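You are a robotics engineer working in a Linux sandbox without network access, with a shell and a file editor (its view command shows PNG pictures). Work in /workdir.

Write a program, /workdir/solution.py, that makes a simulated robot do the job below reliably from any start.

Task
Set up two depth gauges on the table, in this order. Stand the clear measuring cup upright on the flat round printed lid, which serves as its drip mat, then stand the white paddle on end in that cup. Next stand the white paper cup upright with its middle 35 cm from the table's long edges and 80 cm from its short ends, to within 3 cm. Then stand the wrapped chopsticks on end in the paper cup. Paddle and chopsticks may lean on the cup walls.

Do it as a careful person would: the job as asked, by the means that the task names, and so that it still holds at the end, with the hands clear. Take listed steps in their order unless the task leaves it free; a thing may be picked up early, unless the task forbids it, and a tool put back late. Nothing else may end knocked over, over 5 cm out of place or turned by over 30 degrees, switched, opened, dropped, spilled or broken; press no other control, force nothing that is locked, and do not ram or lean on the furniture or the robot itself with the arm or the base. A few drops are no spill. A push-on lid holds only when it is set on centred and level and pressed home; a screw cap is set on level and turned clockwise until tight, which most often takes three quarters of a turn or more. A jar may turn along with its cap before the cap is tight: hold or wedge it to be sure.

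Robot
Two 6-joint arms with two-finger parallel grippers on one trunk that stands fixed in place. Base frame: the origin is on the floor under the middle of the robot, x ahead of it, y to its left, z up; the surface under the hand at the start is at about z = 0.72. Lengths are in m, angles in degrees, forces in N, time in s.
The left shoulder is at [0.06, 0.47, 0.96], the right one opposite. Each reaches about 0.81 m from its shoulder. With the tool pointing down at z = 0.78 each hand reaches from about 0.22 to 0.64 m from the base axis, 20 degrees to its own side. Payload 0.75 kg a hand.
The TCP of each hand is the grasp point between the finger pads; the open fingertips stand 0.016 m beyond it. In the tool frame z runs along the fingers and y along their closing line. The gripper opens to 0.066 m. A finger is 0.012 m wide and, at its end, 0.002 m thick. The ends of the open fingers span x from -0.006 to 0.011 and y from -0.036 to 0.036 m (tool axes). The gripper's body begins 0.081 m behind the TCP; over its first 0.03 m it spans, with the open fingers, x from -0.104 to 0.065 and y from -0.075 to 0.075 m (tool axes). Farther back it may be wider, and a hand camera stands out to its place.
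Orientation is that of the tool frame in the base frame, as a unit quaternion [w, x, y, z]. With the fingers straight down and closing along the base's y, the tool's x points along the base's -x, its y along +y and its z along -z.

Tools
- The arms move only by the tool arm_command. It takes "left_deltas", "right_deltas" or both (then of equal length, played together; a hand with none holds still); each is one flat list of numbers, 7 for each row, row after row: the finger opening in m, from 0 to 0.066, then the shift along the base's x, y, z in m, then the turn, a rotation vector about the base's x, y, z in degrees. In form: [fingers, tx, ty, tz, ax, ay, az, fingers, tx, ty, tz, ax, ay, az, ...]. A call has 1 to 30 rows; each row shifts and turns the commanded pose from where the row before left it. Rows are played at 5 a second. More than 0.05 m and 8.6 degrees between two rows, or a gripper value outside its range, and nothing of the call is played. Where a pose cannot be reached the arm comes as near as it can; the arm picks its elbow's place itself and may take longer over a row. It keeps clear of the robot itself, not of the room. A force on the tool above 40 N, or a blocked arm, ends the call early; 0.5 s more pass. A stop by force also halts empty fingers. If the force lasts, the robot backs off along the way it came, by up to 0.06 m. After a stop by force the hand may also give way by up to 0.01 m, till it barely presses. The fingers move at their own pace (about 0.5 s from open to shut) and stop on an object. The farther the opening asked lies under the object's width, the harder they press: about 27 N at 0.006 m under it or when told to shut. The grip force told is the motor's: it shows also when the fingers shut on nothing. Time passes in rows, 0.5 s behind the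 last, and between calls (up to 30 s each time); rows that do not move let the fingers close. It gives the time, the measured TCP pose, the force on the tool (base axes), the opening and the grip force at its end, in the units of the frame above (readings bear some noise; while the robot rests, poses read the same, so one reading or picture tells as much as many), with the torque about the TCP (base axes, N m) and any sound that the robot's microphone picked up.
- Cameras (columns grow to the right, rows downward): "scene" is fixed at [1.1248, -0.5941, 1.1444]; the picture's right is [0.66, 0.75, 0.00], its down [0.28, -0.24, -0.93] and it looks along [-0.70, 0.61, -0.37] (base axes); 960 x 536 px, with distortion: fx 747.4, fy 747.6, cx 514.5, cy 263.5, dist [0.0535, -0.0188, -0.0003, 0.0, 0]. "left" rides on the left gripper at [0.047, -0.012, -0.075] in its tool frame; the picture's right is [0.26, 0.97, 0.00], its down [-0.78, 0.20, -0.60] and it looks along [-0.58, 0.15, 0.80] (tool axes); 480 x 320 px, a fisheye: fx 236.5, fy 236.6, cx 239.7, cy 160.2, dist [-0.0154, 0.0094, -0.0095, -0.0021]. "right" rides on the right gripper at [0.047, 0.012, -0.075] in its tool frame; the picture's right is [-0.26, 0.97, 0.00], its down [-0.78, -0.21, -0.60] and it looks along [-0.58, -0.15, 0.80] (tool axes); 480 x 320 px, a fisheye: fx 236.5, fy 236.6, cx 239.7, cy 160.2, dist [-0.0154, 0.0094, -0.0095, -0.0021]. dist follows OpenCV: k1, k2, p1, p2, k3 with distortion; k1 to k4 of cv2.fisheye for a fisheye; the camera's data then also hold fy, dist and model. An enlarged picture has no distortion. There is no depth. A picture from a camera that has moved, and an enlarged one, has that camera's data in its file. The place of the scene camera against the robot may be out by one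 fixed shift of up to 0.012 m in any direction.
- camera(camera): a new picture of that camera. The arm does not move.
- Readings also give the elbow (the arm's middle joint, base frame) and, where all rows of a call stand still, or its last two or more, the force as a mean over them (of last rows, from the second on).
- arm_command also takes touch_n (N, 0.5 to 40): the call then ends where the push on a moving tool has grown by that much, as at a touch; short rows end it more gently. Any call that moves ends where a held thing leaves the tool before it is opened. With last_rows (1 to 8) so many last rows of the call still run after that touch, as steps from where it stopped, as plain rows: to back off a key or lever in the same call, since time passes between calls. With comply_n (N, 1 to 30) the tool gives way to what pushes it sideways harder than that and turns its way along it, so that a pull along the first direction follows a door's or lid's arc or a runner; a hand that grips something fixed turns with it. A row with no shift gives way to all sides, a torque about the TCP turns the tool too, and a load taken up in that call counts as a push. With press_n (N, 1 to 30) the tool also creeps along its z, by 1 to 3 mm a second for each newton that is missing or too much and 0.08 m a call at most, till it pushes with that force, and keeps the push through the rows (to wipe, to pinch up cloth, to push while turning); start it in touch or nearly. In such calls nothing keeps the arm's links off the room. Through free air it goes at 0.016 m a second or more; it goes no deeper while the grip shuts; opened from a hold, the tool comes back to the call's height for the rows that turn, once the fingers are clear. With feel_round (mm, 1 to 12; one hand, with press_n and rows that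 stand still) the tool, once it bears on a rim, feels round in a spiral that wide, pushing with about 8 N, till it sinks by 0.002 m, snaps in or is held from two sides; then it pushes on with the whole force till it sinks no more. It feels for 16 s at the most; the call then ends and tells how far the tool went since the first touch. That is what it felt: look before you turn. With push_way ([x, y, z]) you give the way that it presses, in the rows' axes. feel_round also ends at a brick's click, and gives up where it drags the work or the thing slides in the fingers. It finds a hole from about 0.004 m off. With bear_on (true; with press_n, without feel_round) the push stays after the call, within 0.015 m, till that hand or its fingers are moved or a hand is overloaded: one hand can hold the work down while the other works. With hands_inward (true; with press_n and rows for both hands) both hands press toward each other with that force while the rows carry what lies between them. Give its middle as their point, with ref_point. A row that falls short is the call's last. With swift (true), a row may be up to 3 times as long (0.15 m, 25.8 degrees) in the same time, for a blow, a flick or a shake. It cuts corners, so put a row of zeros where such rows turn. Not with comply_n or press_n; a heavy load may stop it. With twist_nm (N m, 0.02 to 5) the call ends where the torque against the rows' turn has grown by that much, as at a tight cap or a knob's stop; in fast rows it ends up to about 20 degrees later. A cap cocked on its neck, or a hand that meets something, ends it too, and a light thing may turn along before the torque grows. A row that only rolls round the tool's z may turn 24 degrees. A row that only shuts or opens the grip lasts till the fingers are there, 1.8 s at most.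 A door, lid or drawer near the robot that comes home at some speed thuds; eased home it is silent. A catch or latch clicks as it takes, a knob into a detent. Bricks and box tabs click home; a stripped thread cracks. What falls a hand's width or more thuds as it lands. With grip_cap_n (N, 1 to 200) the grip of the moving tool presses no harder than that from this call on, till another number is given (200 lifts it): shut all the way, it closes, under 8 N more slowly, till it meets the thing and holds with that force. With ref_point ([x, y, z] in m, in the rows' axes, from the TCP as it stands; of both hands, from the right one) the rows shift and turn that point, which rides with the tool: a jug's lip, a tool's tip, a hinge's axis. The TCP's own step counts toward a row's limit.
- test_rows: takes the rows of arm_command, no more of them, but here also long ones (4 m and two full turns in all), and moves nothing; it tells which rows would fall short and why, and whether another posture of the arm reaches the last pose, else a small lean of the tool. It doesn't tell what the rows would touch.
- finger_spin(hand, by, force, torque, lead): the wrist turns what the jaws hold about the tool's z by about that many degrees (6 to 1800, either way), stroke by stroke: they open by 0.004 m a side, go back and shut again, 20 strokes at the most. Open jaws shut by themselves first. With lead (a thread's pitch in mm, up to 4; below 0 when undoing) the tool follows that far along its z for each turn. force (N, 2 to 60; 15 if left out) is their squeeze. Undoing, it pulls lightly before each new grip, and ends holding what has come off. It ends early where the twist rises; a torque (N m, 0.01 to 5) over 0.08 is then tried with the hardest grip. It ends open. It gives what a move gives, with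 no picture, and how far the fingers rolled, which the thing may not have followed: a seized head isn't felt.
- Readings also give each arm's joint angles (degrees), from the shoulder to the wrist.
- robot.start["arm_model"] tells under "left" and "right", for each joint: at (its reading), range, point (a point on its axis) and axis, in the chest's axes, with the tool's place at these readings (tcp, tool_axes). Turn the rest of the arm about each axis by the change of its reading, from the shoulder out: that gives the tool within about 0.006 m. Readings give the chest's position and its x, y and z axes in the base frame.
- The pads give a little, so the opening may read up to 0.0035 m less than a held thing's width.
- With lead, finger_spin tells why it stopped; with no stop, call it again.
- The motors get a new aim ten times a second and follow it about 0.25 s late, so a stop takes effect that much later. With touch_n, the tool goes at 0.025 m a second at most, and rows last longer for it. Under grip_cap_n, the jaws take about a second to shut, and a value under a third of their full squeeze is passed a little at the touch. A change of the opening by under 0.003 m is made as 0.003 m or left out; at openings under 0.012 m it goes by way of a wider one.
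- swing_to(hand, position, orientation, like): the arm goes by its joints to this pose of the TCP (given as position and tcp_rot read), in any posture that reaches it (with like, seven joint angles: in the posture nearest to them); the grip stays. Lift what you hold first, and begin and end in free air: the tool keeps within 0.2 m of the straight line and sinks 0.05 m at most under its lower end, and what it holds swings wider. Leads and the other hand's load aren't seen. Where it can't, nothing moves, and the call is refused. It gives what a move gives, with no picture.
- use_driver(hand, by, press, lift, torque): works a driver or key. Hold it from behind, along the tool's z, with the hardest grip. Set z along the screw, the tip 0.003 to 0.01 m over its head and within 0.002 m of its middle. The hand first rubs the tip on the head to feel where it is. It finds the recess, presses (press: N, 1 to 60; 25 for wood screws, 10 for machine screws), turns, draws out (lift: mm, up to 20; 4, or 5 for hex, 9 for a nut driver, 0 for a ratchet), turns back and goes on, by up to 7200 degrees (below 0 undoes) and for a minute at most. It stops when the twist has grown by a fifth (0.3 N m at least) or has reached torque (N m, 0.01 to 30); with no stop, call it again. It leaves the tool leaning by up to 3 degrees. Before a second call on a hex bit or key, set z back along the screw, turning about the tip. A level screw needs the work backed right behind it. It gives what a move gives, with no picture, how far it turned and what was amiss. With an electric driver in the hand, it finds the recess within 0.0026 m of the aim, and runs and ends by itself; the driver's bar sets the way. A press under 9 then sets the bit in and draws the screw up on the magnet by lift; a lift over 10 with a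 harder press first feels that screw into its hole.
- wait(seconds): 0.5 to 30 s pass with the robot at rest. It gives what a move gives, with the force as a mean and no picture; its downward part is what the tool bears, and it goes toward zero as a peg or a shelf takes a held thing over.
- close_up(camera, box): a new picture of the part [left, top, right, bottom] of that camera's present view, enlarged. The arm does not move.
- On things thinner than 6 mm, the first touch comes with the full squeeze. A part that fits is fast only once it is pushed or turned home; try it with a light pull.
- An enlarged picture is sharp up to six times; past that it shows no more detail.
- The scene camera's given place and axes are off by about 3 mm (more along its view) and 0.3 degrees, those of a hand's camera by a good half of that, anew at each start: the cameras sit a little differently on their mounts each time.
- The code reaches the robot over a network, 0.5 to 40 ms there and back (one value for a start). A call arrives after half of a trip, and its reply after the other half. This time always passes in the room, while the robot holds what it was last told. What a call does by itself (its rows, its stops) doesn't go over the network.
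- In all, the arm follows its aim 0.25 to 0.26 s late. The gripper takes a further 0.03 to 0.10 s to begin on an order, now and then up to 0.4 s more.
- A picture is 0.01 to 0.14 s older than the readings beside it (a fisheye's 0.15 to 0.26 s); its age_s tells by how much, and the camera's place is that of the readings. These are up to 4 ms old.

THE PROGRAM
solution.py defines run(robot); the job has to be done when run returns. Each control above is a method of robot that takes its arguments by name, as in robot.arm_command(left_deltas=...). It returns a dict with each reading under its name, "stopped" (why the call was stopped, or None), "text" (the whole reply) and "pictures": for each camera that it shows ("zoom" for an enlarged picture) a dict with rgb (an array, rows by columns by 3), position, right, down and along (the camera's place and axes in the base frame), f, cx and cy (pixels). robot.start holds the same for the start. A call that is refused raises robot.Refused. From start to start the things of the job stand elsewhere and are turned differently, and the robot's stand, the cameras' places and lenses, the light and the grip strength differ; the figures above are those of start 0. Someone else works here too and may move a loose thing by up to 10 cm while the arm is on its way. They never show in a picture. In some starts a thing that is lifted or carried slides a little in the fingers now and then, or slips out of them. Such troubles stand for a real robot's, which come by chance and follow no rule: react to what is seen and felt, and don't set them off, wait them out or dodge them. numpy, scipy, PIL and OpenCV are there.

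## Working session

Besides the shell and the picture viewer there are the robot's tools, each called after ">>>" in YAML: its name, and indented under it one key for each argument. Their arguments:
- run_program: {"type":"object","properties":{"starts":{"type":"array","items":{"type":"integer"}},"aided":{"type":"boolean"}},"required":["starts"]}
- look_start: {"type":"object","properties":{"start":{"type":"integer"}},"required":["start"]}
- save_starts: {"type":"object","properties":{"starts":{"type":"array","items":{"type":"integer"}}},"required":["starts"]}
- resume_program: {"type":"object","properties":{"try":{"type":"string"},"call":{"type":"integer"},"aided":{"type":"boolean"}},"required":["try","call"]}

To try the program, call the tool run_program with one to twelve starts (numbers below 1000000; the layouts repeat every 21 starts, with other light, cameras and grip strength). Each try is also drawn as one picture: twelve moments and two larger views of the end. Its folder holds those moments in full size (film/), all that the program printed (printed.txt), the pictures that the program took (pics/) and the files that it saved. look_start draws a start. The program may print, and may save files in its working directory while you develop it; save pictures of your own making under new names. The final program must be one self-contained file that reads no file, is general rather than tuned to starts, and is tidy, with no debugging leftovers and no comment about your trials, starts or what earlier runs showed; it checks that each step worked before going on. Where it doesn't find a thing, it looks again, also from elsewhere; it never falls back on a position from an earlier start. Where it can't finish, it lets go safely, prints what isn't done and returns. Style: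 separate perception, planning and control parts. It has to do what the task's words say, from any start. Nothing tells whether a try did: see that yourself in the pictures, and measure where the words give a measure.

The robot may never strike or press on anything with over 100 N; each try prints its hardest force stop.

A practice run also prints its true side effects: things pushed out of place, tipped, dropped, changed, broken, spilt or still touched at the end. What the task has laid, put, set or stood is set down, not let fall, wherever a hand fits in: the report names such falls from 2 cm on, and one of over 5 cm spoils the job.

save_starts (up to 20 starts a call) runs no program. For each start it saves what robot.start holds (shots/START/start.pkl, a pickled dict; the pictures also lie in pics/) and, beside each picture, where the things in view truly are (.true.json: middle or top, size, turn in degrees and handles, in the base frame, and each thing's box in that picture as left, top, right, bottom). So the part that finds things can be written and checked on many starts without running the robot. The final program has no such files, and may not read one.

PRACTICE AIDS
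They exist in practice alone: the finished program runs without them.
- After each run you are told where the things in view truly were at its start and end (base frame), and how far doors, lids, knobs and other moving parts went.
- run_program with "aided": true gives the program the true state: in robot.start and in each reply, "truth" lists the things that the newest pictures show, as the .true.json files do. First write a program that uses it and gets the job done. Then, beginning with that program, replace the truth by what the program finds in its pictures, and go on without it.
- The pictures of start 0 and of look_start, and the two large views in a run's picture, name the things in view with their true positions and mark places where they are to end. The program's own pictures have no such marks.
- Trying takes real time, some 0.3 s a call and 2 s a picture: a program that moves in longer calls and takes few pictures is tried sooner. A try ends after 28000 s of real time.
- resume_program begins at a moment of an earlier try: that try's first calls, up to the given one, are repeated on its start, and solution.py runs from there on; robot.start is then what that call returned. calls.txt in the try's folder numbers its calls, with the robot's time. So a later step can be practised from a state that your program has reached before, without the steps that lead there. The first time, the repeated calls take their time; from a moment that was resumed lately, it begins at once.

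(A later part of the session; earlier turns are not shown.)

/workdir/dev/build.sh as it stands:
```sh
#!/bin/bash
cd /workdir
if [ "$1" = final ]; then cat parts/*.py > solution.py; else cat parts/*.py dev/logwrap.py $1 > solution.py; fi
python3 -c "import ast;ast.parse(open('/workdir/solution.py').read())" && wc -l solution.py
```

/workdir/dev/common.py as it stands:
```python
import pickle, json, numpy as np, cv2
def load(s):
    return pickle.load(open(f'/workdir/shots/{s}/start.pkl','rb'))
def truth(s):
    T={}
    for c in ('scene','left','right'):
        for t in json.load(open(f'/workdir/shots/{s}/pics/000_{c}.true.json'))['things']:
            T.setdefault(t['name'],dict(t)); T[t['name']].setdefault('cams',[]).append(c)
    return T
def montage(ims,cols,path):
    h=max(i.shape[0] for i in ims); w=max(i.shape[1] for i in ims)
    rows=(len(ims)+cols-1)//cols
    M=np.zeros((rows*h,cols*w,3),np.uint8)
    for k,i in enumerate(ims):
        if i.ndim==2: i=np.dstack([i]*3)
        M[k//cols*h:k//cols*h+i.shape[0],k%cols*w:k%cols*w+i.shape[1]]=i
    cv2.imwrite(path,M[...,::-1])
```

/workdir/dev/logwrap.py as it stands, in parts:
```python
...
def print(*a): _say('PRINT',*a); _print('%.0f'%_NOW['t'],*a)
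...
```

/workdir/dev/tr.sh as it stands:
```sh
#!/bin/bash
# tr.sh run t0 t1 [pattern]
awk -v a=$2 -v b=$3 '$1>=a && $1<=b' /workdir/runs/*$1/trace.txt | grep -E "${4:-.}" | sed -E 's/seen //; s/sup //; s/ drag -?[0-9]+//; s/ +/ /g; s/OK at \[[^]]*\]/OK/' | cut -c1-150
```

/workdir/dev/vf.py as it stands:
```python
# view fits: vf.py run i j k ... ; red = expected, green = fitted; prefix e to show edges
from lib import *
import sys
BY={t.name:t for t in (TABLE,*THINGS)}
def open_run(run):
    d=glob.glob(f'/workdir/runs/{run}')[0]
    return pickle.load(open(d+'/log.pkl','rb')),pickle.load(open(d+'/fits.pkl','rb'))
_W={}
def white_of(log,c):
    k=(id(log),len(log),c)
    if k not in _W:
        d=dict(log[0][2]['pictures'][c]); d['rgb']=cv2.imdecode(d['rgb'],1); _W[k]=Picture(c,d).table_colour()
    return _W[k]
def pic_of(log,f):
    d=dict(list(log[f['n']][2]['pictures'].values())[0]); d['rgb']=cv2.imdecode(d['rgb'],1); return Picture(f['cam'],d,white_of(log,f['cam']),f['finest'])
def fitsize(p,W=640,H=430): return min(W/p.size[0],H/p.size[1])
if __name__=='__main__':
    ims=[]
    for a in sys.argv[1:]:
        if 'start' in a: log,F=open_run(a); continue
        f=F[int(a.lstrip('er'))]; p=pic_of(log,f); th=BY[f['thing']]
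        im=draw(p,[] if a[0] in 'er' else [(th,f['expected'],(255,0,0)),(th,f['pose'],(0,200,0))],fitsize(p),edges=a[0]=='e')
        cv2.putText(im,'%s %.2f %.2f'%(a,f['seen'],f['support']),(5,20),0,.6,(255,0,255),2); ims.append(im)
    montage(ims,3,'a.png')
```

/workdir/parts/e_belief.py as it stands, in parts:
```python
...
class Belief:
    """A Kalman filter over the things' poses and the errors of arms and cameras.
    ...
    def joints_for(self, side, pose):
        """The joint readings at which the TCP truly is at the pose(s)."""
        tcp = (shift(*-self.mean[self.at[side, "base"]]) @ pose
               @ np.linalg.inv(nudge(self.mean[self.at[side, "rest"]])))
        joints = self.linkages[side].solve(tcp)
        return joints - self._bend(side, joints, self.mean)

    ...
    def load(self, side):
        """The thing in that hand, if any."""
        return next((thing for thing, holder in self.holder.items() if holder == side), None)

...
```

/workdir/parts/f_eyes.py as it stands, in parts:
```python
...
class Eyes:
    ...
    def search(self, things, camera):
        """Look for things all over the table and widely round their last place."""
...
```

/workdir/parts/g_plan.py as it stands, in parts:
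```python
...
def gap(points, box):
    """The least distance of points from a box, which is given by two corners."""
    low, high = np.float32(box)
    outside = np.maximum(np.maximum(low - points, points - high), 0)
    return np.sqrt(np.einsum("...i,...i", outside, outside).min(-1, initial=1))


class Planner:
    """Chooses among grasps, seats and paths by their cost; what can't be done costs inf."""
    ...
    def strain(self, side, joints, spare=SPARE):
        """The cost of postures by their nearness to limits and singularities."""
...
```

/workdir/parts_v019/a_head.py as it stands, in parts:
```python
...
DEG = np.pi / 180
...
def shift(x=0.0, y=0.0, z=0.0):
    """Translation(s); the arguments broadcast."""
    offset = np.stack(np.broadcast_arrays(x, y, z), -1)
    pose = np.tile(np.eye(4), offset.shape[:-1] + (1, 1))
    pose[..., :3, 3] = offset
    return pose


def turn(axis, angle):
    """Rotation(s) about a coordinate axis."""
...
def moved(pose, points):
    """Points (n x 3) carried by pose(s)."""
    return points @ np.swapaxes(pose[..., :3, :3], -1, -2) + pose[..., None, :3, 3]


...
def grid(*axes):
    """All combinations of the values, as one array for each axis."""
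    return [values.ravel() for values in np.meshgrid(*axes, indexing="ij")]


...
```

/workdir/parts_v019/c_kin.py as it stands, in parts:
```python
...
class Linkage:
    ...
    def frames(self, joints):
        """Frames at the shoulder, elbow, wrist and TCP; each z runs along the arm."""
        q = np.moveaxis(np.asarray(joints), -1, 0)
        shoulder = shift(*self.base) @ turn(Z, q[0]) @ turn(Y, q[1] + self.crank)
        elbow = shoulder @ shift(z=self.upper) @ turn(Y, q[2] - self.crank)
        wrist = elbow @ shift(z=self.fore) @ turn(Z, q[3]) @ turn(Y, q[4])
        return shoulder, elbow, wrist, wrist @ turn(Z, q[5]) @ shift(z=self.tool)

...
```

View /workdir/dev/m0.png

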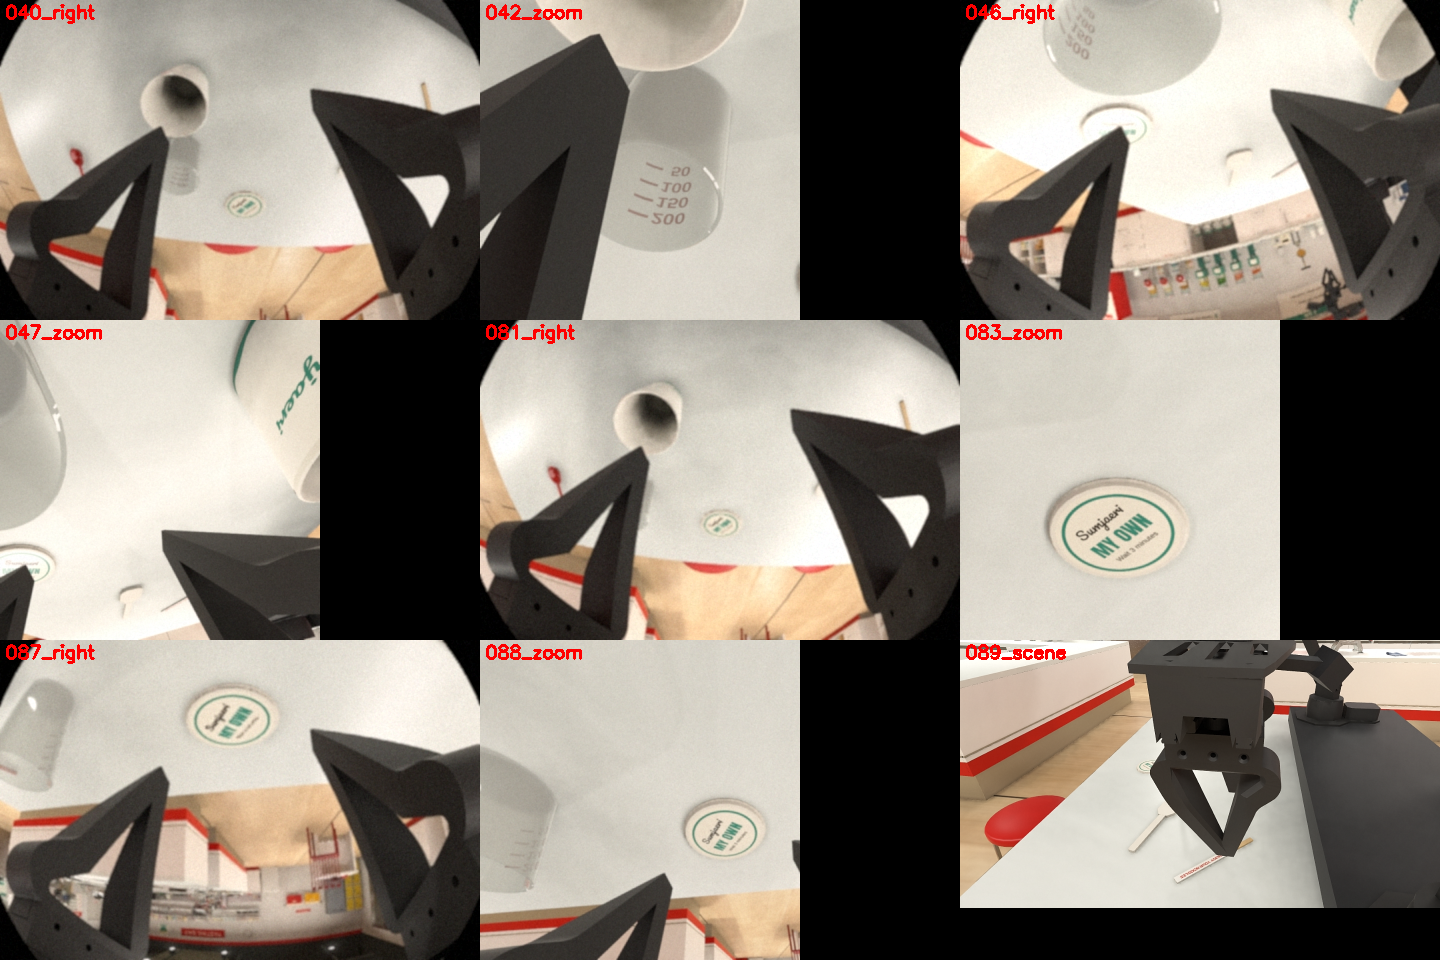

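```bash
cd /workdir/dev; cat lib.py | head -40; cat ../runs/036_start416/pics/081_right.json; echo; cat ../runs/036_start416/pics/083_zoom.json
```

```text
import glob,os
for _f in sorted(glob.glob('/workdir/parts/*.py')): exec(compile(open(_f).read(),_f,'exec'),globals())
from common import *
np.set_printoptions(precision=1,suppress=True,linewidth=220,sign=' ',floatmode='fixed')
NAMES={'measuring cup':MEASURING_CUP,'paper cup':PAPER_CUP,'moulded cup lid':LID,'mixing paddle':PADDLE,'wrapped chopsticks':CHOPSTICKS,'first drawing table':TABLE}
def true_poses(T):
    if isinstance(T,list): T={t['name']:t for t in T}
    out={}
    for n,t in T.items():
        if n in NAMES:
            c=t.get('centre',t.get('top')); th=NAMES[n]
            out[th]=shift(c[0],c[1],t['foot_top_z'][0] if 'foot_top_z' in t else .72)@turn(Z,(0 if th is TABLE else t['yaw'])*DEG)
    return out
def draw(pic,items,scale=1,edges=True):
    im=np.uint8(pic.rgb).copy()
    if edges: im[pic.edges[0]]=(0,0,255)
    im=cv2.resize(im,None,fx=scale,fy=scale,interpolation=cv2.INTER_NEAREST if edges else cv2.INTER_LINEAR)
    for th,rel,col in items:
        px=pic.project(moved(rel,th.outline(np.linalg.inv(rel)[:3,3])[0]))
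        for p in px:
            if np.abs(p).max()<5000: cv2.circle(im,tuple(int(round(v)) for v in (p+.5)*scale-.5),1,col,-1)
    return im
def read_q(L,r,side):
    w,x,y,z=r[side+'_tcp_rot']; T=shift(*r[side+'_position']); T[:3,:3]=Rotation.from_quat([x,y,z,w]).as_matrix()
    return L[side].solve(T)
MM=np.array([1000]*3+[1/DEG]*3)
{"position": [0.2481, -0.2057, 1.1032], "right": [-0.0286, 0.9996, 0.0083], "down": [0.7717, 0.0168, 0.6357], "along": [0.6353, 0.0247, -0.7719], "f": 236.5, "cx": 239.7, "cy": 160.2, "fy": 236.6, "dist": [-0.0154, 0.0094, -0.0095, -0.0021], "model": "fisheye", "age_s": 0.173}
{"position": [0.2481, -0.2056, 1.103], "right": [-0.0286, 0.9996, 0.0082], "down": [0.7718, 0.0169, 0.6356], "along": [0.6352, 0.0246, -0.7719], "f": 1172.6, "cx": 230.3, "cy": 91.5, "age_s": 0.189}
```

```bash
cd /workdir; echo 'Job.ATTEMPTS=3' > /tmp/shim3.py; dev/build.sh /tmp/shim3.py
cat > dev/t_rest.py <<'E'
from lib import *
import json,re
seen={}
for f in glob.glob('/workdir/runs/*/pics/000_scene.json')+glob.glob('/workdir/shots/*/pics/000_scene.json'):
    s=int(re.search(r'(?:start|shots/)(\d+)/',f).group(1)); seen[s]=np.array(json.load(open(f))['position'])
st=pickle.load(open('/workdir/shots/0/start.pkl','rb')); B=Belief(st); P=Planner(B)
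work=np.transpose(grid(np.linspace(.25,.75,6),np.linspace(-.5,.4,7),[.72,.82]))
def shade(side,pose,cam):
    j=B.joints_for(side,pose); lines=np.linspace(cam,work,80,axis=1)
    near=moved(np.linalg.inv(pose),lines)
    g=[gap(near,b) for b in P.FINGERS+P.HAND]
    el=B.linkages[side].frames(j)[1]
    g.append(gap(moved(np.linalg.inv(el),lines),P.FOREARM))
    return np.mean(np.min(g,axis=0)<0.005)
C=[(0.32,0.55,1.1,0),(0.36,0.40,1.0,-50),(0.44,0.60,0.98,25),(0.30,0.22,1.03,-20),(0.45,0.62,1.1,0),(0.5,0.6,1.08,0),(0.5,0.68,1.05,25),(0.52,.6,1.0,0)]
def pose(side,c):
    m=1 if side=='left' else -1
    return shift(c[0],c[1]*m,c[2])@turn(Z,c[3]*m*DEG)@turn(Y,np.pi)
for c in C:
    j=B.joints_for('left',pose('left',c)); print(c,j/DEG,P.strain('left',j))
rows=[]
for s,cam in seen.items():
    side='left' if cam[1]>0 else 'right'
    rows.append(([shade(side,pose(side,c),cam) for c in C],s,cam))
for r,s,cam in sorted(rows,key=lambda r:-r[0][0])[:24]: print(s,np.round(cam*100),np.round(np.array(r)*100).astype(int))
E
cd dev; python3 t_rest.py
```

```text
1779 solution.py
(0.32, 0.55, 1.1, 0) [ 17.1 -16.1  99.4  -0.0  96.7  17.1] 0.27397180510567987
(0.36, 0.4, 1.0, -50) [-13.2  -8.4 111.0  -0.0  77.3  36.8] 0.032930620554871025
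(0.44, 0.6, 0.98, 25) [18.9  9.6 93.1  0.0 77.3 -6.1] 0.011515825654868866
(0.3, 0.22, 1.03, -20) [-46.2  -2.1  98.3   0.0  83.8 -26.2] 0.042583289113600396
(0.45, 0.62, 1.1, 0) [ 21.0  12.7  65.8  -0.0 101.6  21.0] 0.6336426173001424
(0.5, 0.6, 1.08, 0) [ 16.4  21.5  56.5  -0.0 102.0  16.4] 0.7574294416633586
(0.5, 0.68, 1.05, 25) [25.5 27.6 52.4 -0.0 99.9  0.5] 0.6581394551771695
(0.52, 0.6, 1.0, 0) [15.8 24.4 67.3 -0.0 88.3 15.8] 0.08807498317458513
416 [  30.0   71.0  121.0] [ 63  50  48   6   1   0  35  14]
22 [  42.0  108.0  146.0] [ 17  25  51   6  56  57  80  64]
29 [  -5.0 -104.0  134.0] [  2  15   4   2   0   0   0   0]
118 [ 87.0 -86.0 114.0] [ 0  0  0  0  0  0  0  0]
322 [  79.0 -116.0  128.0] [  0   0   4   0   0   0   1  14]
101 [  55.0 -119.0  114.0] [  0   0  11   0   0   0   4   5]
112 [ 99.0 -69.0 124.0] [ 0  0  0  0  0  0  0  1]
413 [ 104.0   36.0  124.0] [ 0  0  0  0  0  0  0  0]
214 [  42.0 -124.0  121.0] [  0   4  23   0   0   1  11  12]
206 [ 66.0 -79.0 110.0] [ 0  0  0  0  0  0  0  6]
104 [ 56.0 -87.0 118.0] [  0   1  37   0   0  15  61  57]
217 [ 88.0 -82.0 106.0] [ 0  0  0  0  0  0  0  0]
115 [  76.0 -129.0  135.0] [  0   0  10   0   0   4  14  26]
122 [ 92.0 -68.0 103.0] [ 0  0  0  0  0  0  0  0]
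304 [  55.0 -124.0  120.0] [  0   1  20   0   0   0  11   8]
212 [ 104.0   58.0  126.0] [ 0  0  0  0  0  0  0  0]
316 [ 116.0 -104.0  116.0] [ 0  0  0  0  0  0  0  0]
411 [100.0 -58.0 104.0] [ 0  0  0  0  0  0  0  0]
7 [109.0 -65.0 111.0] [ 0  0  0  0  0  0  0  0]
414 [101.0 -88.0 132.0] [ 0  0  0  0  0  0  0  1]
50007 [ 155.0   12.0  141.0] [ 0  0  0  0  0  0  0  0]
404 [ 14.0 -92.0 115.0] [  0  11   2   0   0   0   0   0]
123 [  76.0   73.0  127.0] [  0   0   0   0   0   0   0  11]
0 [112.0 -59.0 114.0] [ 0  0  0  0  0  0  0  0]
```

>>> run_program:
  starts: [416]
  aided: true

```text
start 416: the program ran to its end; ended at 402 s after 294 calls; force stops 0; side effects: none; picture: runs/037_start416/film.png
truly, at the start (base frame, m): measuring cup middle [0.521, -0.313, 0.765], turned 84.0 degrees; moulded cup lid middle [0.671, -0.176, 0.722], turned 143.0 degrees; mixing paddle middle [0.55, 0.126, 0.724], turned -103.0 degrees; beaker top [0.521, -0.313, 0.724], turned 84.0 degrees; paper cup middle [0.382, -0.306, 0.773], turned -161.0 degrees; first drawing table top [0.5, -0.05, 0.72], turned 180.0 degrees; wrapped chopsticks middle [0.377, 0.225, 0.722], turned 45.0 degrees; line cup top [0.382, -0.306, 0.724], turned -161.0 degrees; soup spoon middle [0.605, -0.585, 0.726], turned 180.0 degrees
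truly, at the end (base frame, m): measuring cup middle [0.672, -0.18, 0.77], turned 3.0 degrees; moulded cup lid middle [0.673, -0.176, 0.722], turned 143.0 degrees; mixing paddle middle [0.659, -0.214, 0.825], turned 69.0 degrees; beaker top [0.672, -0.18, 0.729], turned 3.0 degrees; paper cup middle [0.506, -0.051, 0.773], turned -72.0 degrees; first drawing table top [0.5, -0.05, 0.72], turned 180.0 degrees; wrapped chopsticks middle [0.499, -0.012, 0.825], turned 90.0 degrees; line cup top [0.506, -0.051, 0.724], turned -72.0 degrees
120 Setback: lost sight of the paddle.
```

```bash
cd /workdir; dev/tr.sh 037_start416 345 402 | grep -v -E ' (table|lid|measur|paddle) ' | cut -c1-200 | head -90; cat dev/resume_shim.py
```

```text
 348.9 #244 move l to [0.497 0.037 0.898] q [-28 49 83 -110 66 -43] off [-2.6 3.5 0.3] 0.4deg F [-16 9 7] w 0.0110
 350.3 #245 move l to [0.497 0.037 0.899] q [-28 50 82 -110 65 -44] off [0.8 1.2 0.4] 0.4deg F [-17 10 8] w 0.0110
 351.6 #246 move l to [0.497 0.037 0.896] q [-28 50 82 -110 65 -43] off [0.9 0.1 2.7] 0.4deg F [-15 9 9] w 0.0110
 352.9 #247 move l to [0.497 0.037 0.896] q [-28 50 82 -110 66 -43] off [0.1 -1.3 3.1] 0.8deg F [-15 9 10] w 0.0110
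 353.9 #249 fit277 lw paper 0.32 0.80 sur 3 tint 0.00 [2 2 -1 -0 -0 -0] OK err [-7.0 -0.1 -2.3] tilt 0.0/3
 353.9 #250 fit278 sw paper 0.48 0.69 sur 3 tint 0.38 [-6 10 -0 0 -0 -0]
 353.9 #251 fit279 sz paper 0.36 0.76 sur 1 tint 0.12 [7 -1 0 0 -0 -0] LOOSE OK err [-1.8 -4.6 -2.2] tilt 0.0/3
 356.9 #252 fingers l 0.044 -> 0.0441 0.1
 360.7 #253 move l to [0.496 0.036 1.035] q [-28 36 79 -101 61 -62] off [2.5 -1.7 -7.3] 1.2deg F [-2 2 -8] w 0.0441
 362.0 #254 fingers l 0.066 -> 0.0661 0.0
 362.0 #255 fit281 lw paper 0.89 0.98 sur 2 tint 0.00 [-1 2 2 -0 -0 -0] OK err [-3.0 0.4 0.0] tilt 0.0/0
 362.0 #255 fit284 lw chopst 0.17 0.96 sur 6 tint 0.17 [1 5 -1 -48 -3 -7]
 362.0 #256 fit285 lz chopst 0.17 0.97 sur 8 tint 0.25 [1 6 -1 -54 -4 -8]
 362.0 #256 LOCATE
 362.0 #257 fit286 sw paper 0.95 0.89 sur 0 tint 0.12 [-1 1 0 0 -0 -0] OK err [-3.0 0.9 0.1] tilt 0.0/0
 362.0 #258 fit291 sw chopst 0.34 0.94 sur 8 tint 0.33 [-10 4 -6 -11 -13 -3] INCUP at [0.498 -0.021 0.813] yaw -80 elev -56.3 err [-0.9 -9.3 -11.7] ti
 362.0 #259 fit293 lw paper 0.90 0.99 sur 0 tint 0.00 [-0 0 1 -0 -0 -0] OK err [-3.0 1.1 0.1] tilt 0.0/0
 362.0 #262 TODO []
 362.0 #262 FREE_HANDS
 373.0 #263 move l to [0.320 0.549 1.100] q [17 -14 95 -0 101 21] off [-0.5 1.8 20.5] 3.2deg F [14 3 8] w 0.0661
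 373.0 #263 LOCATE
 373.0 #264 fit300 sw paper 0.39 0.71 sur 0 tint 0.00 [-1 -0 -0 -0 0 0] OK err [-3.4 1.1 0.1] tilt 0.0/0
 373.0 #266 fit306 sw chopst 0.37 0.87 sur 9 tint 0.33 [-1 0 -5 -8 -17 1] INCUP at [0.503 -0.021 0.813] yaw -90 elev -56.3 err [3.8 -8.6 -11.6] tilt 1
 373.0 #275 SEARCH scene ['measuring cup'] missing ['measuring cup'] 2.6s
 373.0 #280 SEARCH left ['measuring cup'] missing ['measuring cup'] 2.0s
 373.0 #284 SEARCH right ['measuring cup'] missing ['measuring cup'] 1.6s
 387.3 #285 move l to [0.300 0.220 1.030] q [-46 -2 100 -1 81 -25] off [-0.8 -2.2 -5.7] 0.9deg F [4 -1 7] w 0.0661
 387.3 #290 SEARCH left ['measuring cup'] missing ['measuring cup'] 1.9s
 393.5 #291 move r to [0.300 -0.220 1.030] q [48 -3 100 -2 81 32] off [-0.5 -0.9 -5.5] 1.0deg F [2 1 7] w 0.0658
 393.5 #292 SEARCH right ['measuring cup'] missing [] 0.6s
 393.5 #292 TODO []
 393.5 #292 FREE_HANDS
 398.1 #293 move l to [0.320 0.550 1.100] q [18 -16 100 -2 95 20] off [-0.1 -0.1 1.2] 1.0deg F [4 -0 -6] w 0.0661
 401.9 #294 move r to [0.321 -0.550 1.099] q [-19 -17 100 -0 95 -15] off [-0.4 0.7 1.5] 1.3deg F [3 -0 -6] w 0.0658
 401.9 #294 END paper cup at [0.503 -0.050 0.773] err [-3.4 1.1 0.1] tilt 0.0/0
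 401.9 #294 END measuring cup at [0.670 -0.177 0.771] err [-2.1 3.3 1.1] tilt 0.0/0
 401.9 #294 END chopsticks at [0.503 -0.021 0.813] yaw -90 elev -56.3 err [3.8 -8.6 -11.6] tilt 123.7/107
 401.9 #294 left offset [0.1 0.5 -0.8 1.1 1.4 -1.6] base [-1.2 -1.9 5.0] mount [-2.0 -1.0 -0.7 0.1 -0.2 -0.1]
 401.9 #294 right offset [-0.3 -0.6 0.6 1.2 2.5 -4.5] base [10.7 1.3 -1.5] mount [0.5 1.1 -0.8 -0.1 -0.0 -0.1]
 401.9 #294 scene [-1.2 1.1 -0.1 -0.1 0.1 -0.1] cpu 127

_run2=run
def run(robot):
    s=dict(robot.wait(seconds=0.5)); s.setdefault('arm_model',robot.start.get('arm_model',{"left": {"at": [46.12, 30.28, 0.0, 71.29, 0.04, 79.31, 46.05], "range": [[-175.0, 175.0], [-104.0, 70.0], [0.0, 0.0], [2.0, 178.0], [-175.0, 175.0], [-105.0, 126.0], [-175.0, 175.0]], "point": [[0.06, 0.47, -0.0481], [0.06, 0.47, 0.0], [0.06, 0.47, 0.0], [0.2005, 0.3239, 0.229], [0.3363, 0.1826, 0.1889], [0.4042, 0.112, 0.1689], [0.403, 0.1131, 0.0641]], "axis": [[0.0, 0.0, -1.0], [0.7208, 0.6931, 0.0], [0.0, 0.0, 0.0], [0.7208, 0.6931, 0.0], [-0.679, 0.7062, 0.2005], [0.7208, 0.6932, -0.0006], [0.011, -0.0106, 0.9999]], "slides": [False, False, False, False, False, False, False], "tcp": [0.4021, 0.1141, -0.0308], "tool_axes": [[-0.9999, 0.0003, 0.0103], [0.0004, 0.9999, 0.0106], [-0.0103, 0.0106, -0.9999]]}, "right": {"at": [31.84, 10.07, 0.0, 95.7, -0.03, 74.95, 31.7], "range": [[-175.0, 175.0], [-104.0, 70.0], [0.0, 0.0], [2.0, 178.0], [-175.0, 175.0], [-105.0, 126.0], [-175.0, 175.0]], "point": [[0.06, -0.47, -0.048], [0.06, -0.47, 0.0], [0.06, -0.47, 0.0], [0.1544, -0.4114, 0.285], [0.3179, -0.3099, 0.2306], [0.3996, -0.2591, 0.2034], [0.3986, -0.2599, 0.0987]], "axis": [[0.0, 0.0, 1.0], [-0.5275, 0.8496, 0.0], [0.0, 0.0, 0.0], [-0.5275, 0.8496, 0.0], [0.8176, 0.5076, -0.2718], [-0.5276, 0.8495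, -0.0006], [-0.0104, -0.0071, -0.9999]], "slides": [False, False, False, False, False, False, False], "tcp": [0.3976, -0.2605, 0.0037], "tool_axes": [[-1.0, -0.0018, 0.0096], [-0.0018, 1.0, -0.0071], [-0.0096, -0.0071, -0.9999]]}}))
    s['pictures']={c:robot.camera(camera=c)['pictures'][c] for c in CAMERAS}
    robot.start=s
    _run2(robot)
```

```bash
cd /workdir; dev/tr.sh 037_start416 325 349 | grep -v -E ' (table|lid|measur|paddle) ' | cut -c1-200 | tail -32; cd dev; python3 - <<'E'
from vf import *
log,F=open_run('037_start416')
for i in range(225,268):
    r=log[i][2]; T={t['name']:t for t in r.get('truth',[])}
    if 'wrapped chopsticks' in T:
        t=T['wrapped chopsticks']; c=T.get('paper cup',{})
        print(i,log[i][0],t['centre'],t.get('foot_top_z'),t.get('tilt'),'| cup',c.get('centre'),c.get('foot_top_z'),c.get('tilt'))
print(t)
E
python3 vf.py 037_start416 r277 r279 r284 r291 r306 r293
```

```text
 327.0 #232 fingers l 0 -> 0.011 20.4
 329.0 #233 move l to [0.431 0.284 0.774] q [-18 36 98 -23 56 131] off [1.4 0.5 -2.0] 0.3deg F [14 -5 -10] w 0.0110
 329.0 #234 fit254 lw paper 0.00 0.00 sur 0 tint 0.00 [0 0 0 0 0 0]
 329.0 #234 fit257 lw chopst 0.63 0.74 sur 1 tint 0.92 [-4 1 -5 0 5 0] OK yaw -134 elev -4.8 err [-0.4 3.5 -1.4] tilt 4.8/0
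 329.0 #235 fit258 sw chopst 0.96 0.73 sur 4 tint 0.67 [6 1 -1 1 -4 1] LOOSE OK yaw -133 elev -1.2 err [-3.7 -1.9 -3.3] tilt 2.0/0
 329.0 #235 PLACE
 339.6 #237 move l to [0.497 0.033 1.049] q [-29 38 77 -106 64 -60] off [6.5 -4.1 -7.9] 2.1deg F [-18 12 1] w 0.0110
 339.6 #238 fit262 lw chopst 0.57 0.79 sur 3 tint 0.83 [1 -1 -17 0 8 -1] OK yaw -94 elev -57.8 err [-4.3 -20.3 8.3] tilt 122.1/113
 339.6 #238 fit263 lw paper 0.39 0.97 sur 1 tint 0.00 [4 -4 -1 -0 0 0] OK err [-3.8 0.3 -0.3] tilt 0.0/0
 339.6 #239 fit264 sw chopst 0.53 0.71 sur 3 tint 0.08 [1 -4 16 -1 -9 -1] LOOSE OK yaw -91 elev -67.1 err [-2.0 -4.4 -1.4] tilt 112.9/113
 339.6 #239 fit265 sw paper 1.00 0.94 sur 0 tint 0.12 [0 2 0 0 0 -0] OK err [-3.4 0.7 -0.3] tilt 0.0/0
 343.4 #240 move l to [0.497 0.035 1.010] q [-28 40 81 -111 67 -53] off [0.6 1.1 1.3] 0.2deg F [-1 -1 5] w 0.0110
 343.4 #241 fit269 lw chopst 0.58 0.82 sur 1 tint 0.75 [-3 1 -13 1 7 1] OK yaw -91 elev -57.7 err [-2.0 -15.5 4.6] tilt 122.3/115
 343.4 #241 fit270 lw paper 0.39 0.94 sur 0 tint 0.00 [-0 -1 -1 -0 0 0] OK err [-3.3 0.6 -0.3] tilt 0.0/0
 343.4 #242 fit271 sw chopst 0.50 0.68 sur 1 tint 0.00 [3 -1 11 -1 -7 -0]
 343.4 #243 fit272 sz chopst 0.45 0.66 sur 1 tint 0.08 [3 -1 11 -1 -7 -0]
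 343.4 #243 fit273 sw paper 0.86 0.90 sur 0 tint 0.12 [-0 1 0 0 -0 -0] OK err [-3.3 0.8 -0.3] tilt 0.0/0
 348.9 #244 move l to [0.497 0.037 0.898] q [-28 49 83 -110 66 -43] off [-2.6 3.5 0.3] 0.4deg F [-16 9 7] w 0.0110
225 arm_command [0.377, 0.225, 0.722] [0.72, 0.725] 0 | cup [0.501, -0.048, 0.773] [0.72, 0.825] 0
226 camera [0.377, 0.225, 0.722] [0.72, 0.725] 0 | cup [0.501, -0.048, 0.773] [0.72, 0.825] 0
227 camera [0.377, 0.225, 0.722] [0.72, 0.725] 0 | cup [0.501, -0.048, 0.773] [0.72, 0.825] 0
228 arm_command [0.377, 0.225, 0.722] [0.72, 0.725] 0 | cup [0.501, -0.048, 0.773] [0.72, 0.825] 0
229 arm_command [0.377, 0.225, 0.722] [0.72, 0.725] 0 | cup [0.501, -0.048, 0.773] [0.72, 0.825] 0
230 arm_command [0.377, 0.225, 0.722] [0.72, 0.725] 0 | cup [0.501, -0.048, 0.773] [0.72, 0.825] 0
231 arm_command [0.377, 0.225, 0.722] [0.72, 0.725] 0 | cup [0.501, -0.048, 0.773] [0.72, 0.825] 0
232 arm_command [0.377, 0.225, 0.723] [0.72, 0.725] 0 | cup [0.501, -0.048, 0.773] [0.72, 0.825] 0
233 arm_command [0.379, 0.225, 0.755] [0.752, 0.758] 0 | cup [0.501, -0.048, 0.773] [0.72, 0.825] 0
234 camera [0.379, 0.225, 0.755] [0.752, 0.758] 0 | cup [0.501, -0.048, 0.773] [0.72, 0.825] 0
235 camera [0.379, 0.225, 0.755] [0.752, 0.758] 0 | cup [0.501, -0.048, 0.773] [0.72, 0.825] 0
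236 arm_command [0.51, 0.04, 0.969] [0.874, 1.064] 99 | cup [0.501, -0.048, 0.773] [0.72, 0.825] 0
237 arm_command [0.505, -0.018, 0.971] [0.873, 1.069] 113 | cup [0.501, -0.048, 0.773] [0.72, 0.825] 0
238 camera [0.505, -0.018, 0.971] [0.873, 1.069] 113 | cup [0.501, -0.048, 0.773] [0.72, 0.825] 0
239 camera [0.505, -0.018, 0.971] [0.873, 1.069] 113 | cup [0.501, -0.048, 0.773] [0.72, 0.825] 0
240 arm_command [0.5, -0.014, 0.945] [0.848, 1.041] 115 | cup [0.501, -0.048, 0.773] [0.72, 0.825] 0
241 camera [0.5, -0.014, 0.945] [0.848, 1.041] 115 | cup [0.501, -0.048, 0.773] [0.72, 0.825] 0
242 camera [0.5, -0.014, 0.945] [0.848, 1.041] 115 | cup [0.501, -0.048, 0.773] [0.72, 0.825] 0
243 close_up [0.5, -0.014, 0.945] [0.848, 1.041] 115 | cup [0.501, -0.048, 0.773] [0.72, 0.825] 0
244 arm_command [0.497, -0.001, 0.826] [0.725, 0.927] 108 | cup [0.502, -0.044, 0.775] [0.718, 0.831] 4
245 arm_command [0.5, -0.003, 0.826] [0.725, 0.927] 108 | cup [0.505, -0.046, 0.775] [0.718, 0.832] 4
246 arm_command [0.5, -0.004, 0.826] [0.725, 0.927] 108 | cup [0.506, -0.047, 0.775] [0.718, 0.832] 4
247 arm_command [0.5, -0.005, 0.826] [0.725, 0.927] 108 | cup [0.505, -0.047, 0.775] [0.718, 0.831] 3
248 arm_command [0.5, -0.005, 0.826] [0.725, 0.927] 108 | cup [0.505, -0.047, 0.775] [0.718, 0.831] 3
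249 camera [0.5, -0.005, 0.826] [0.725, 0.927] 108 | cup [0.505, -0.047, 0.775] [0.718, 0.831] 3
250 camera [0.5, -0.005, 0.826] [0.725, 0.927] 108 | cup [0.505, -0.047, 0.775] [0.718, 0.831] 3
251 close_up [0.5, -0.005, 0.826] [0.725, 0.927] 108 | cup [0.505, -0.047, 0.775] [0.718, 0.831] 3
252 arm_command [0.499, -0.012, 0.825] [0.724, 0.926] 107 | cup [0.506, -0.051, 0.773] [0.72, 0.825] 0
253 arm_command [0.499, -0.012, 0.825] [0.724, 0.926] 107 | cup [0.506, -0.051, 0.773] [0.72, 0.825] 0
254 arm_command [0.499, -0.012, 0.825] [0.724, 0.926] 107 | cup [0.506, -0.051, 0.773] [0.72, 0.825] 0
255 camera [0.499, -0.012, 0.825] [0.724, 0.926] 107 | cup [0.506, -0.051, 0.773] [0.72, 0.825] 0
256 close_up [0.499, -0.012, 0.825] [0.724, 0.926] 107 | cup [0.506, -0.051, 0.773] [0.72, 0.825] 0
257 camera [0.499, -0.012, 0.825] [0.724, 0.926] 107 | cup [0.506, -0.051, 0.773] [0.72, 0.825] 0
258 close_up [0.499, -0.012, 0.825] [0.724, 0.926] 107 | cup [0.506, -0.051, 0.773] [0.72, 0.825] 0
259 camera [0.499, -0.012, 0.825] [0.724, 0.926] 107 | cup [0.506, -0.051, 0.773] [0.72, 0.825] 0
260 close_up [0.499, -0.012, 0.825] [0.724, 0.926] 107 | cup [0.506, -0.051, 0.773] [0.72, 0.825] 0
261 camera [0.499, -0.012, 0.825] [0.724, 0.926] 107 | cup [0.506, -0.051, 0.773] [0.72, 0.825] 0
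262 close_up [0.499, -0.012, 0.825] [0.724, 0.926] 107 | cup [0.506, -0.051, 0.773] [0.72, 0.825] 0
263 arm_command [0.499, -0.012, 0.825] [0.724, 0.926] 107 | cup [0.506, -0.051, 0.773] [0.72, 0.825] 0
264 camera [0.499, -0.012, 0.825] [0.724, 0.926] 107 | cup [0.506, -0.051, 0.773] [0.72, 0.825] 0
265 close_up [0.499, -0.012, 0.825] [0.724, 0.926] 107 | cup [0.506, -0.051, 0.773] [0.72, 0.825] 0
266 close_up [0.499, -0.012, 0.825] [0.724, 0.926] 107 | cup [0.506, -0.051, 0.773] [0.72, 0.825] 0
267 camera [0.499, -0.012, 0.825] [0.724, 0.926] 107 | cup [0.506, -0.051, 0.773] [0.72, 0.825] 0
{'name': 'wrapped chopsticks', 'centre': [0.499, -0.012, 0.825], 'size': [0.21, 0.012, 0.005], 'yaw': 90.0, 'tilt': 107, 'foot_top_z': [0.724, 0.926]}
```

View /workdir/dev/a.png

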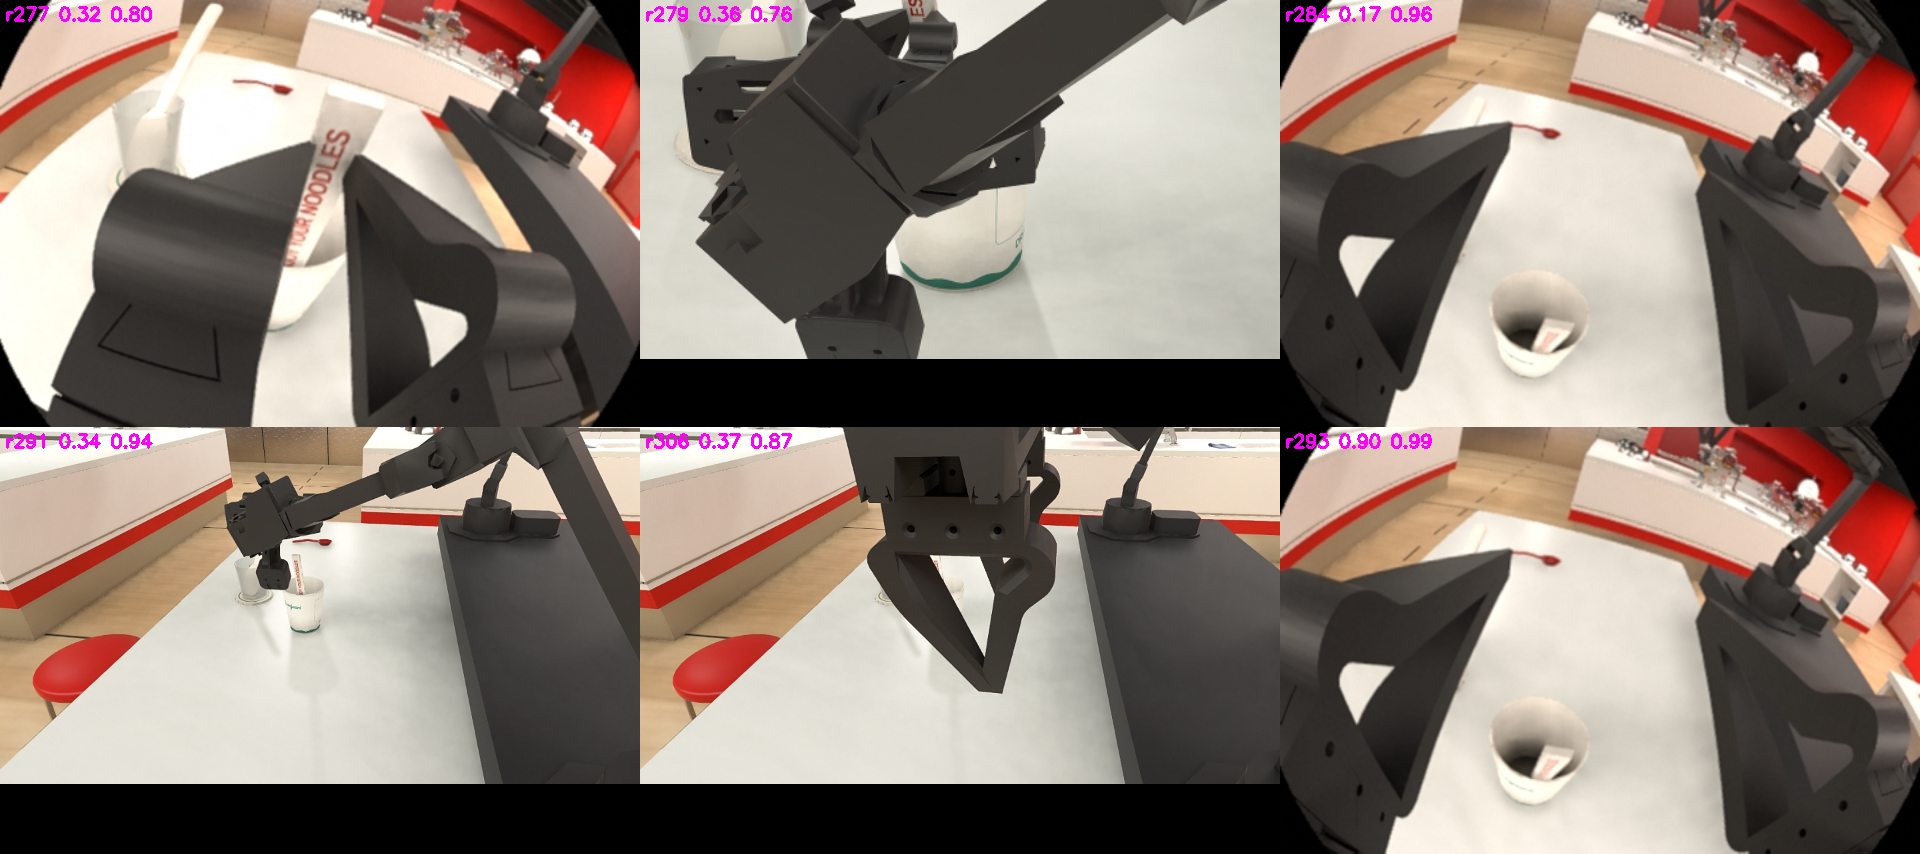

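```bash
cd /workdir/dev; cat logwrap.py | sed -n 1,90p | cut -c1-260; python3 vf.py 037_start416 257 262 269 e257 e262 e269
```

```text
# ---- development only ----
import pickle as _pk, time as _time, traceback as _tb
_LOG=[]; _TXT=[]; _NOW={'t':0,'truth':{}, 'n':0}
_NAMES={'measuring cup':MEASURING_CUP,'paper cup':PAPER_CUP,'moulded cup lid':LID,'mixing paddle':PADDLE,'wrapped chopsticks':CHOPSTICKS,'first drawing table':TABLE}
_MM=np.array([1000]*3+[1/DEG]*3)
def _f(v,d=1): return '['+' '.join('%.*f'%(d,x) for x in np.ravel(v))+']'
def _say(*a): _TXT.append('%6.1f #%d '%(_NOW['t'],_NOW['n'])+' '.join(map(str,a)))
def _pack(r):
    r=dict(r); r['pictures']={c:{**d,'rgb':cv2.imencode('.png',np.asarray(d['rgb']))[1]} for c,d in r.get('pictures',{}).items()}; return r
class _Rec:
    def __init__(s,robot): s._r=robot; s.start=robot.start; s.Refused=robot.Refused; s._note('start',{},robot.start)
    def _note(s,n,kw,r):
        _LOG.append((n,kw,_pack(r))); _NOW['t']=r.get('t',_NOW['t']); _NOW['n']=len(_LOG)-1
        for t in r.get('truth',[]):
            if t['name'] in _NAMES: _NOW['truth'][_NAMES[t['name']]]=t
        if r.get('stopped') or r.get('heard'): _say('!!!',r.get('stopped'),r.get('heard'))
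    def __getattr__(s,n):
        def call(**kw):
            r=getattr(s._r,n)(**kw); s._note(n,kw,r); return r
        return call
def _err(B,th):
    t=_NOW['truth'].get(th)
    if not B.knows(th): return ''
    P=B.pose(th); c=(P@shift(z=th.height/2))[:3,3]
    o='at '+_f(c,3)
    if th is not TABLE and not th.is_round: o+=' yaw %.0f elev %.1f'%(heading(P[:3,0])/DEG,np.arcsin(P[2,0])/DEG)
    if t: o+=' err '+_f((c-t.get('centre',t.get('top')))*1000)+' tilt %.1f/%s'%(np.arccos(min(1,P[2,2]))/DEG,t.get('tilt'))
    return o
_FITS=[]
def _wrap(cls,name,after=None,before=None):
    f=getattr(cls,name)
    def g(*a,**k):
        if before: before(*a,**k)
        t=_time.process_time(); r=f(*a,**k); _NOW['dt']=_time.process_time()-t
        if after: after(r,*a,**k)
        return r
    setattr(cls,name,g)
def _pic(r,s,camera,data,white=None,finest_focal=np.inf): s.n=_NOW['n']; s.finest=finest_focal
_wrap(Picture,'__init__',_pic)
def _fit(r,s,picture,thing,expected,spread,covered=False,guesses=1000):
    if guesses<=200: return
    s.thing=thing; _NOW['fit']=s
    _FITS.append(dict(n=picture.n,cam=picture.camera,finest=picture.finest,thing=thing.name,expected=expected,spread=spread,covered=np.packbits(s.hidden),pose=s.pose,seen=s.seen,support=s.support,surprise=s.surprise,ok=False,held=getattr(_NOW['job'].belief.hol
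    _say('   fit%d %s%s %-6s seen %.2f sup %.2f sur %.0f tint %.2f'%(len(_FITS)-1,picture.camera[0],'w' if picture.lens else 'z',thing.name[:6],s.seen,s.support,s.surprise,0 if thing is TABLE else picture.tint(thing,s.pose)),_f(s.step*_MM,0))
_wrap(Fit,'__init__',_fit)
def _abs(r,B,fit,slopes): _FITS[-1]['ok']=True; _TXT[-1]+=' OK '+_err(B,fit.thing)+(' sd '+_f(B.sigmas(TABLE)[:2]*1000,0) if fit.thing is TABLE else '')
_wrap(Belief,'absorb',_abs)
def _loo(r,B,th,leeway=1):
    if leeway and _tb.extract_stack()[-3].name=='measure': _TXT[-1]+=' LOOSE'
_wrap(Belief,'loosen',_loo)
def _lean(r,B,th,cup,pose):
    if _tb.extract_stack()[-3].name=='measure': _TXT[-1]+=' INCUP '+_err(B,th)
_wrap(Belief,'lean',_lean)
def _fol(r,A,w,pace):
    B=A.belief; q=B.joints[A.side]; H=B.hand(A.side); G=B.hand(A.side,w[-1]); last=_LOG[-1][2]
    _say(' move',A.side[0],'to',_f(G[:3,3],3),'q',_f(q/DEG,0),'off',_f((H[:3,3]-G[:3,3])*1000),'%.1fdeg'%(length(step_between(G,H)[3:])/DEG),'F',_f(last.get(A.side+'_contact_force',[0]),0),'w %.4f'%A.width,'drag %.0f'%A.drag)
_wrap(Arm,'_follow',_fol)
_wrap(Arm,'set_fingers',lambda r,A,o,**k:_say(' fingers',A.side[0],o,'->',A.width,_LOG[-1][2].get(A.side+'_grip_force')))
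def _nm(m,P,thing,base):
    if not m: return _say('PLAN none')
    T=P.belief.pose(thing)@m.reach
    _say('PLAN',m.side,thing.name,'->',m.seats.base.name,'(relay)' if len(m.seats.poses)==100 else '','hold',_f(m.hold[:3,3],3),'z',_f(T[:3,2],2),'skew',_f(step_between(m.hold,m.reach)[3:]/DEG,0),'cost %.1f'%m.cost,'%.1fs'%_NOW['dt'])
_wrap(Planner,'next_move',_nm)
_wrap(Arm,'wipe',lambda r,A,o:_fol(r,A,[A.joints],0))
for _n in ('draw_in','pick','place','locate','free_hands','lift_clear','put_down'): _wrap(Job,_n,before=lambda *a,_n=_n,**k:_say(_n.upper()))
_wrap(Eyes,'search',lambda r,E,th,c:_say('SEARCH',c,[t.name for t in th],'missing',[t.name for t in E.belief.doubted],'%.1fs'%_NOW['dt']))
_wrap(Job,'take_stock',lambda r,J:_say('TODO',[t.name for t in J.to_do]))
_wrap(Job,'__init__',lambda r,J,robot:_NOW.update(job=J))
_print=print
def print(*a): _say('PRINT',*a); _print('%.0f'%_NOW['t'],*a)
_run=run
def run(robot):
    try: _run(_Rec(robot))
    except Exception: print(_tb.format_exc()[-900:])
    finally:
        B=_NOW['job'].belief
        for th in (TABLE,*THINGS): _say('END',th.name,_err(B,th))
        for s in SIDES: _say(s,'offset',_f(B.mean[B.at[s,'offset']]/DEG),'base',_f(B.mean[B.at[s,'base']]*1000),'mount',_f(B.mean[B.at[s,'mount']]*_MM))
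        _say('scene',_f(B.mean[B.at['scene']]*_MM),'cpu %.0f'%_time.process_time())
        open('trace.txt','w').write('\n'.join(_TXT)+'\n'); _pk.dump(_FITS,open('fits.pkl','wb')); _pk.dump(_LOG,open('log.pkl','wb'))
```

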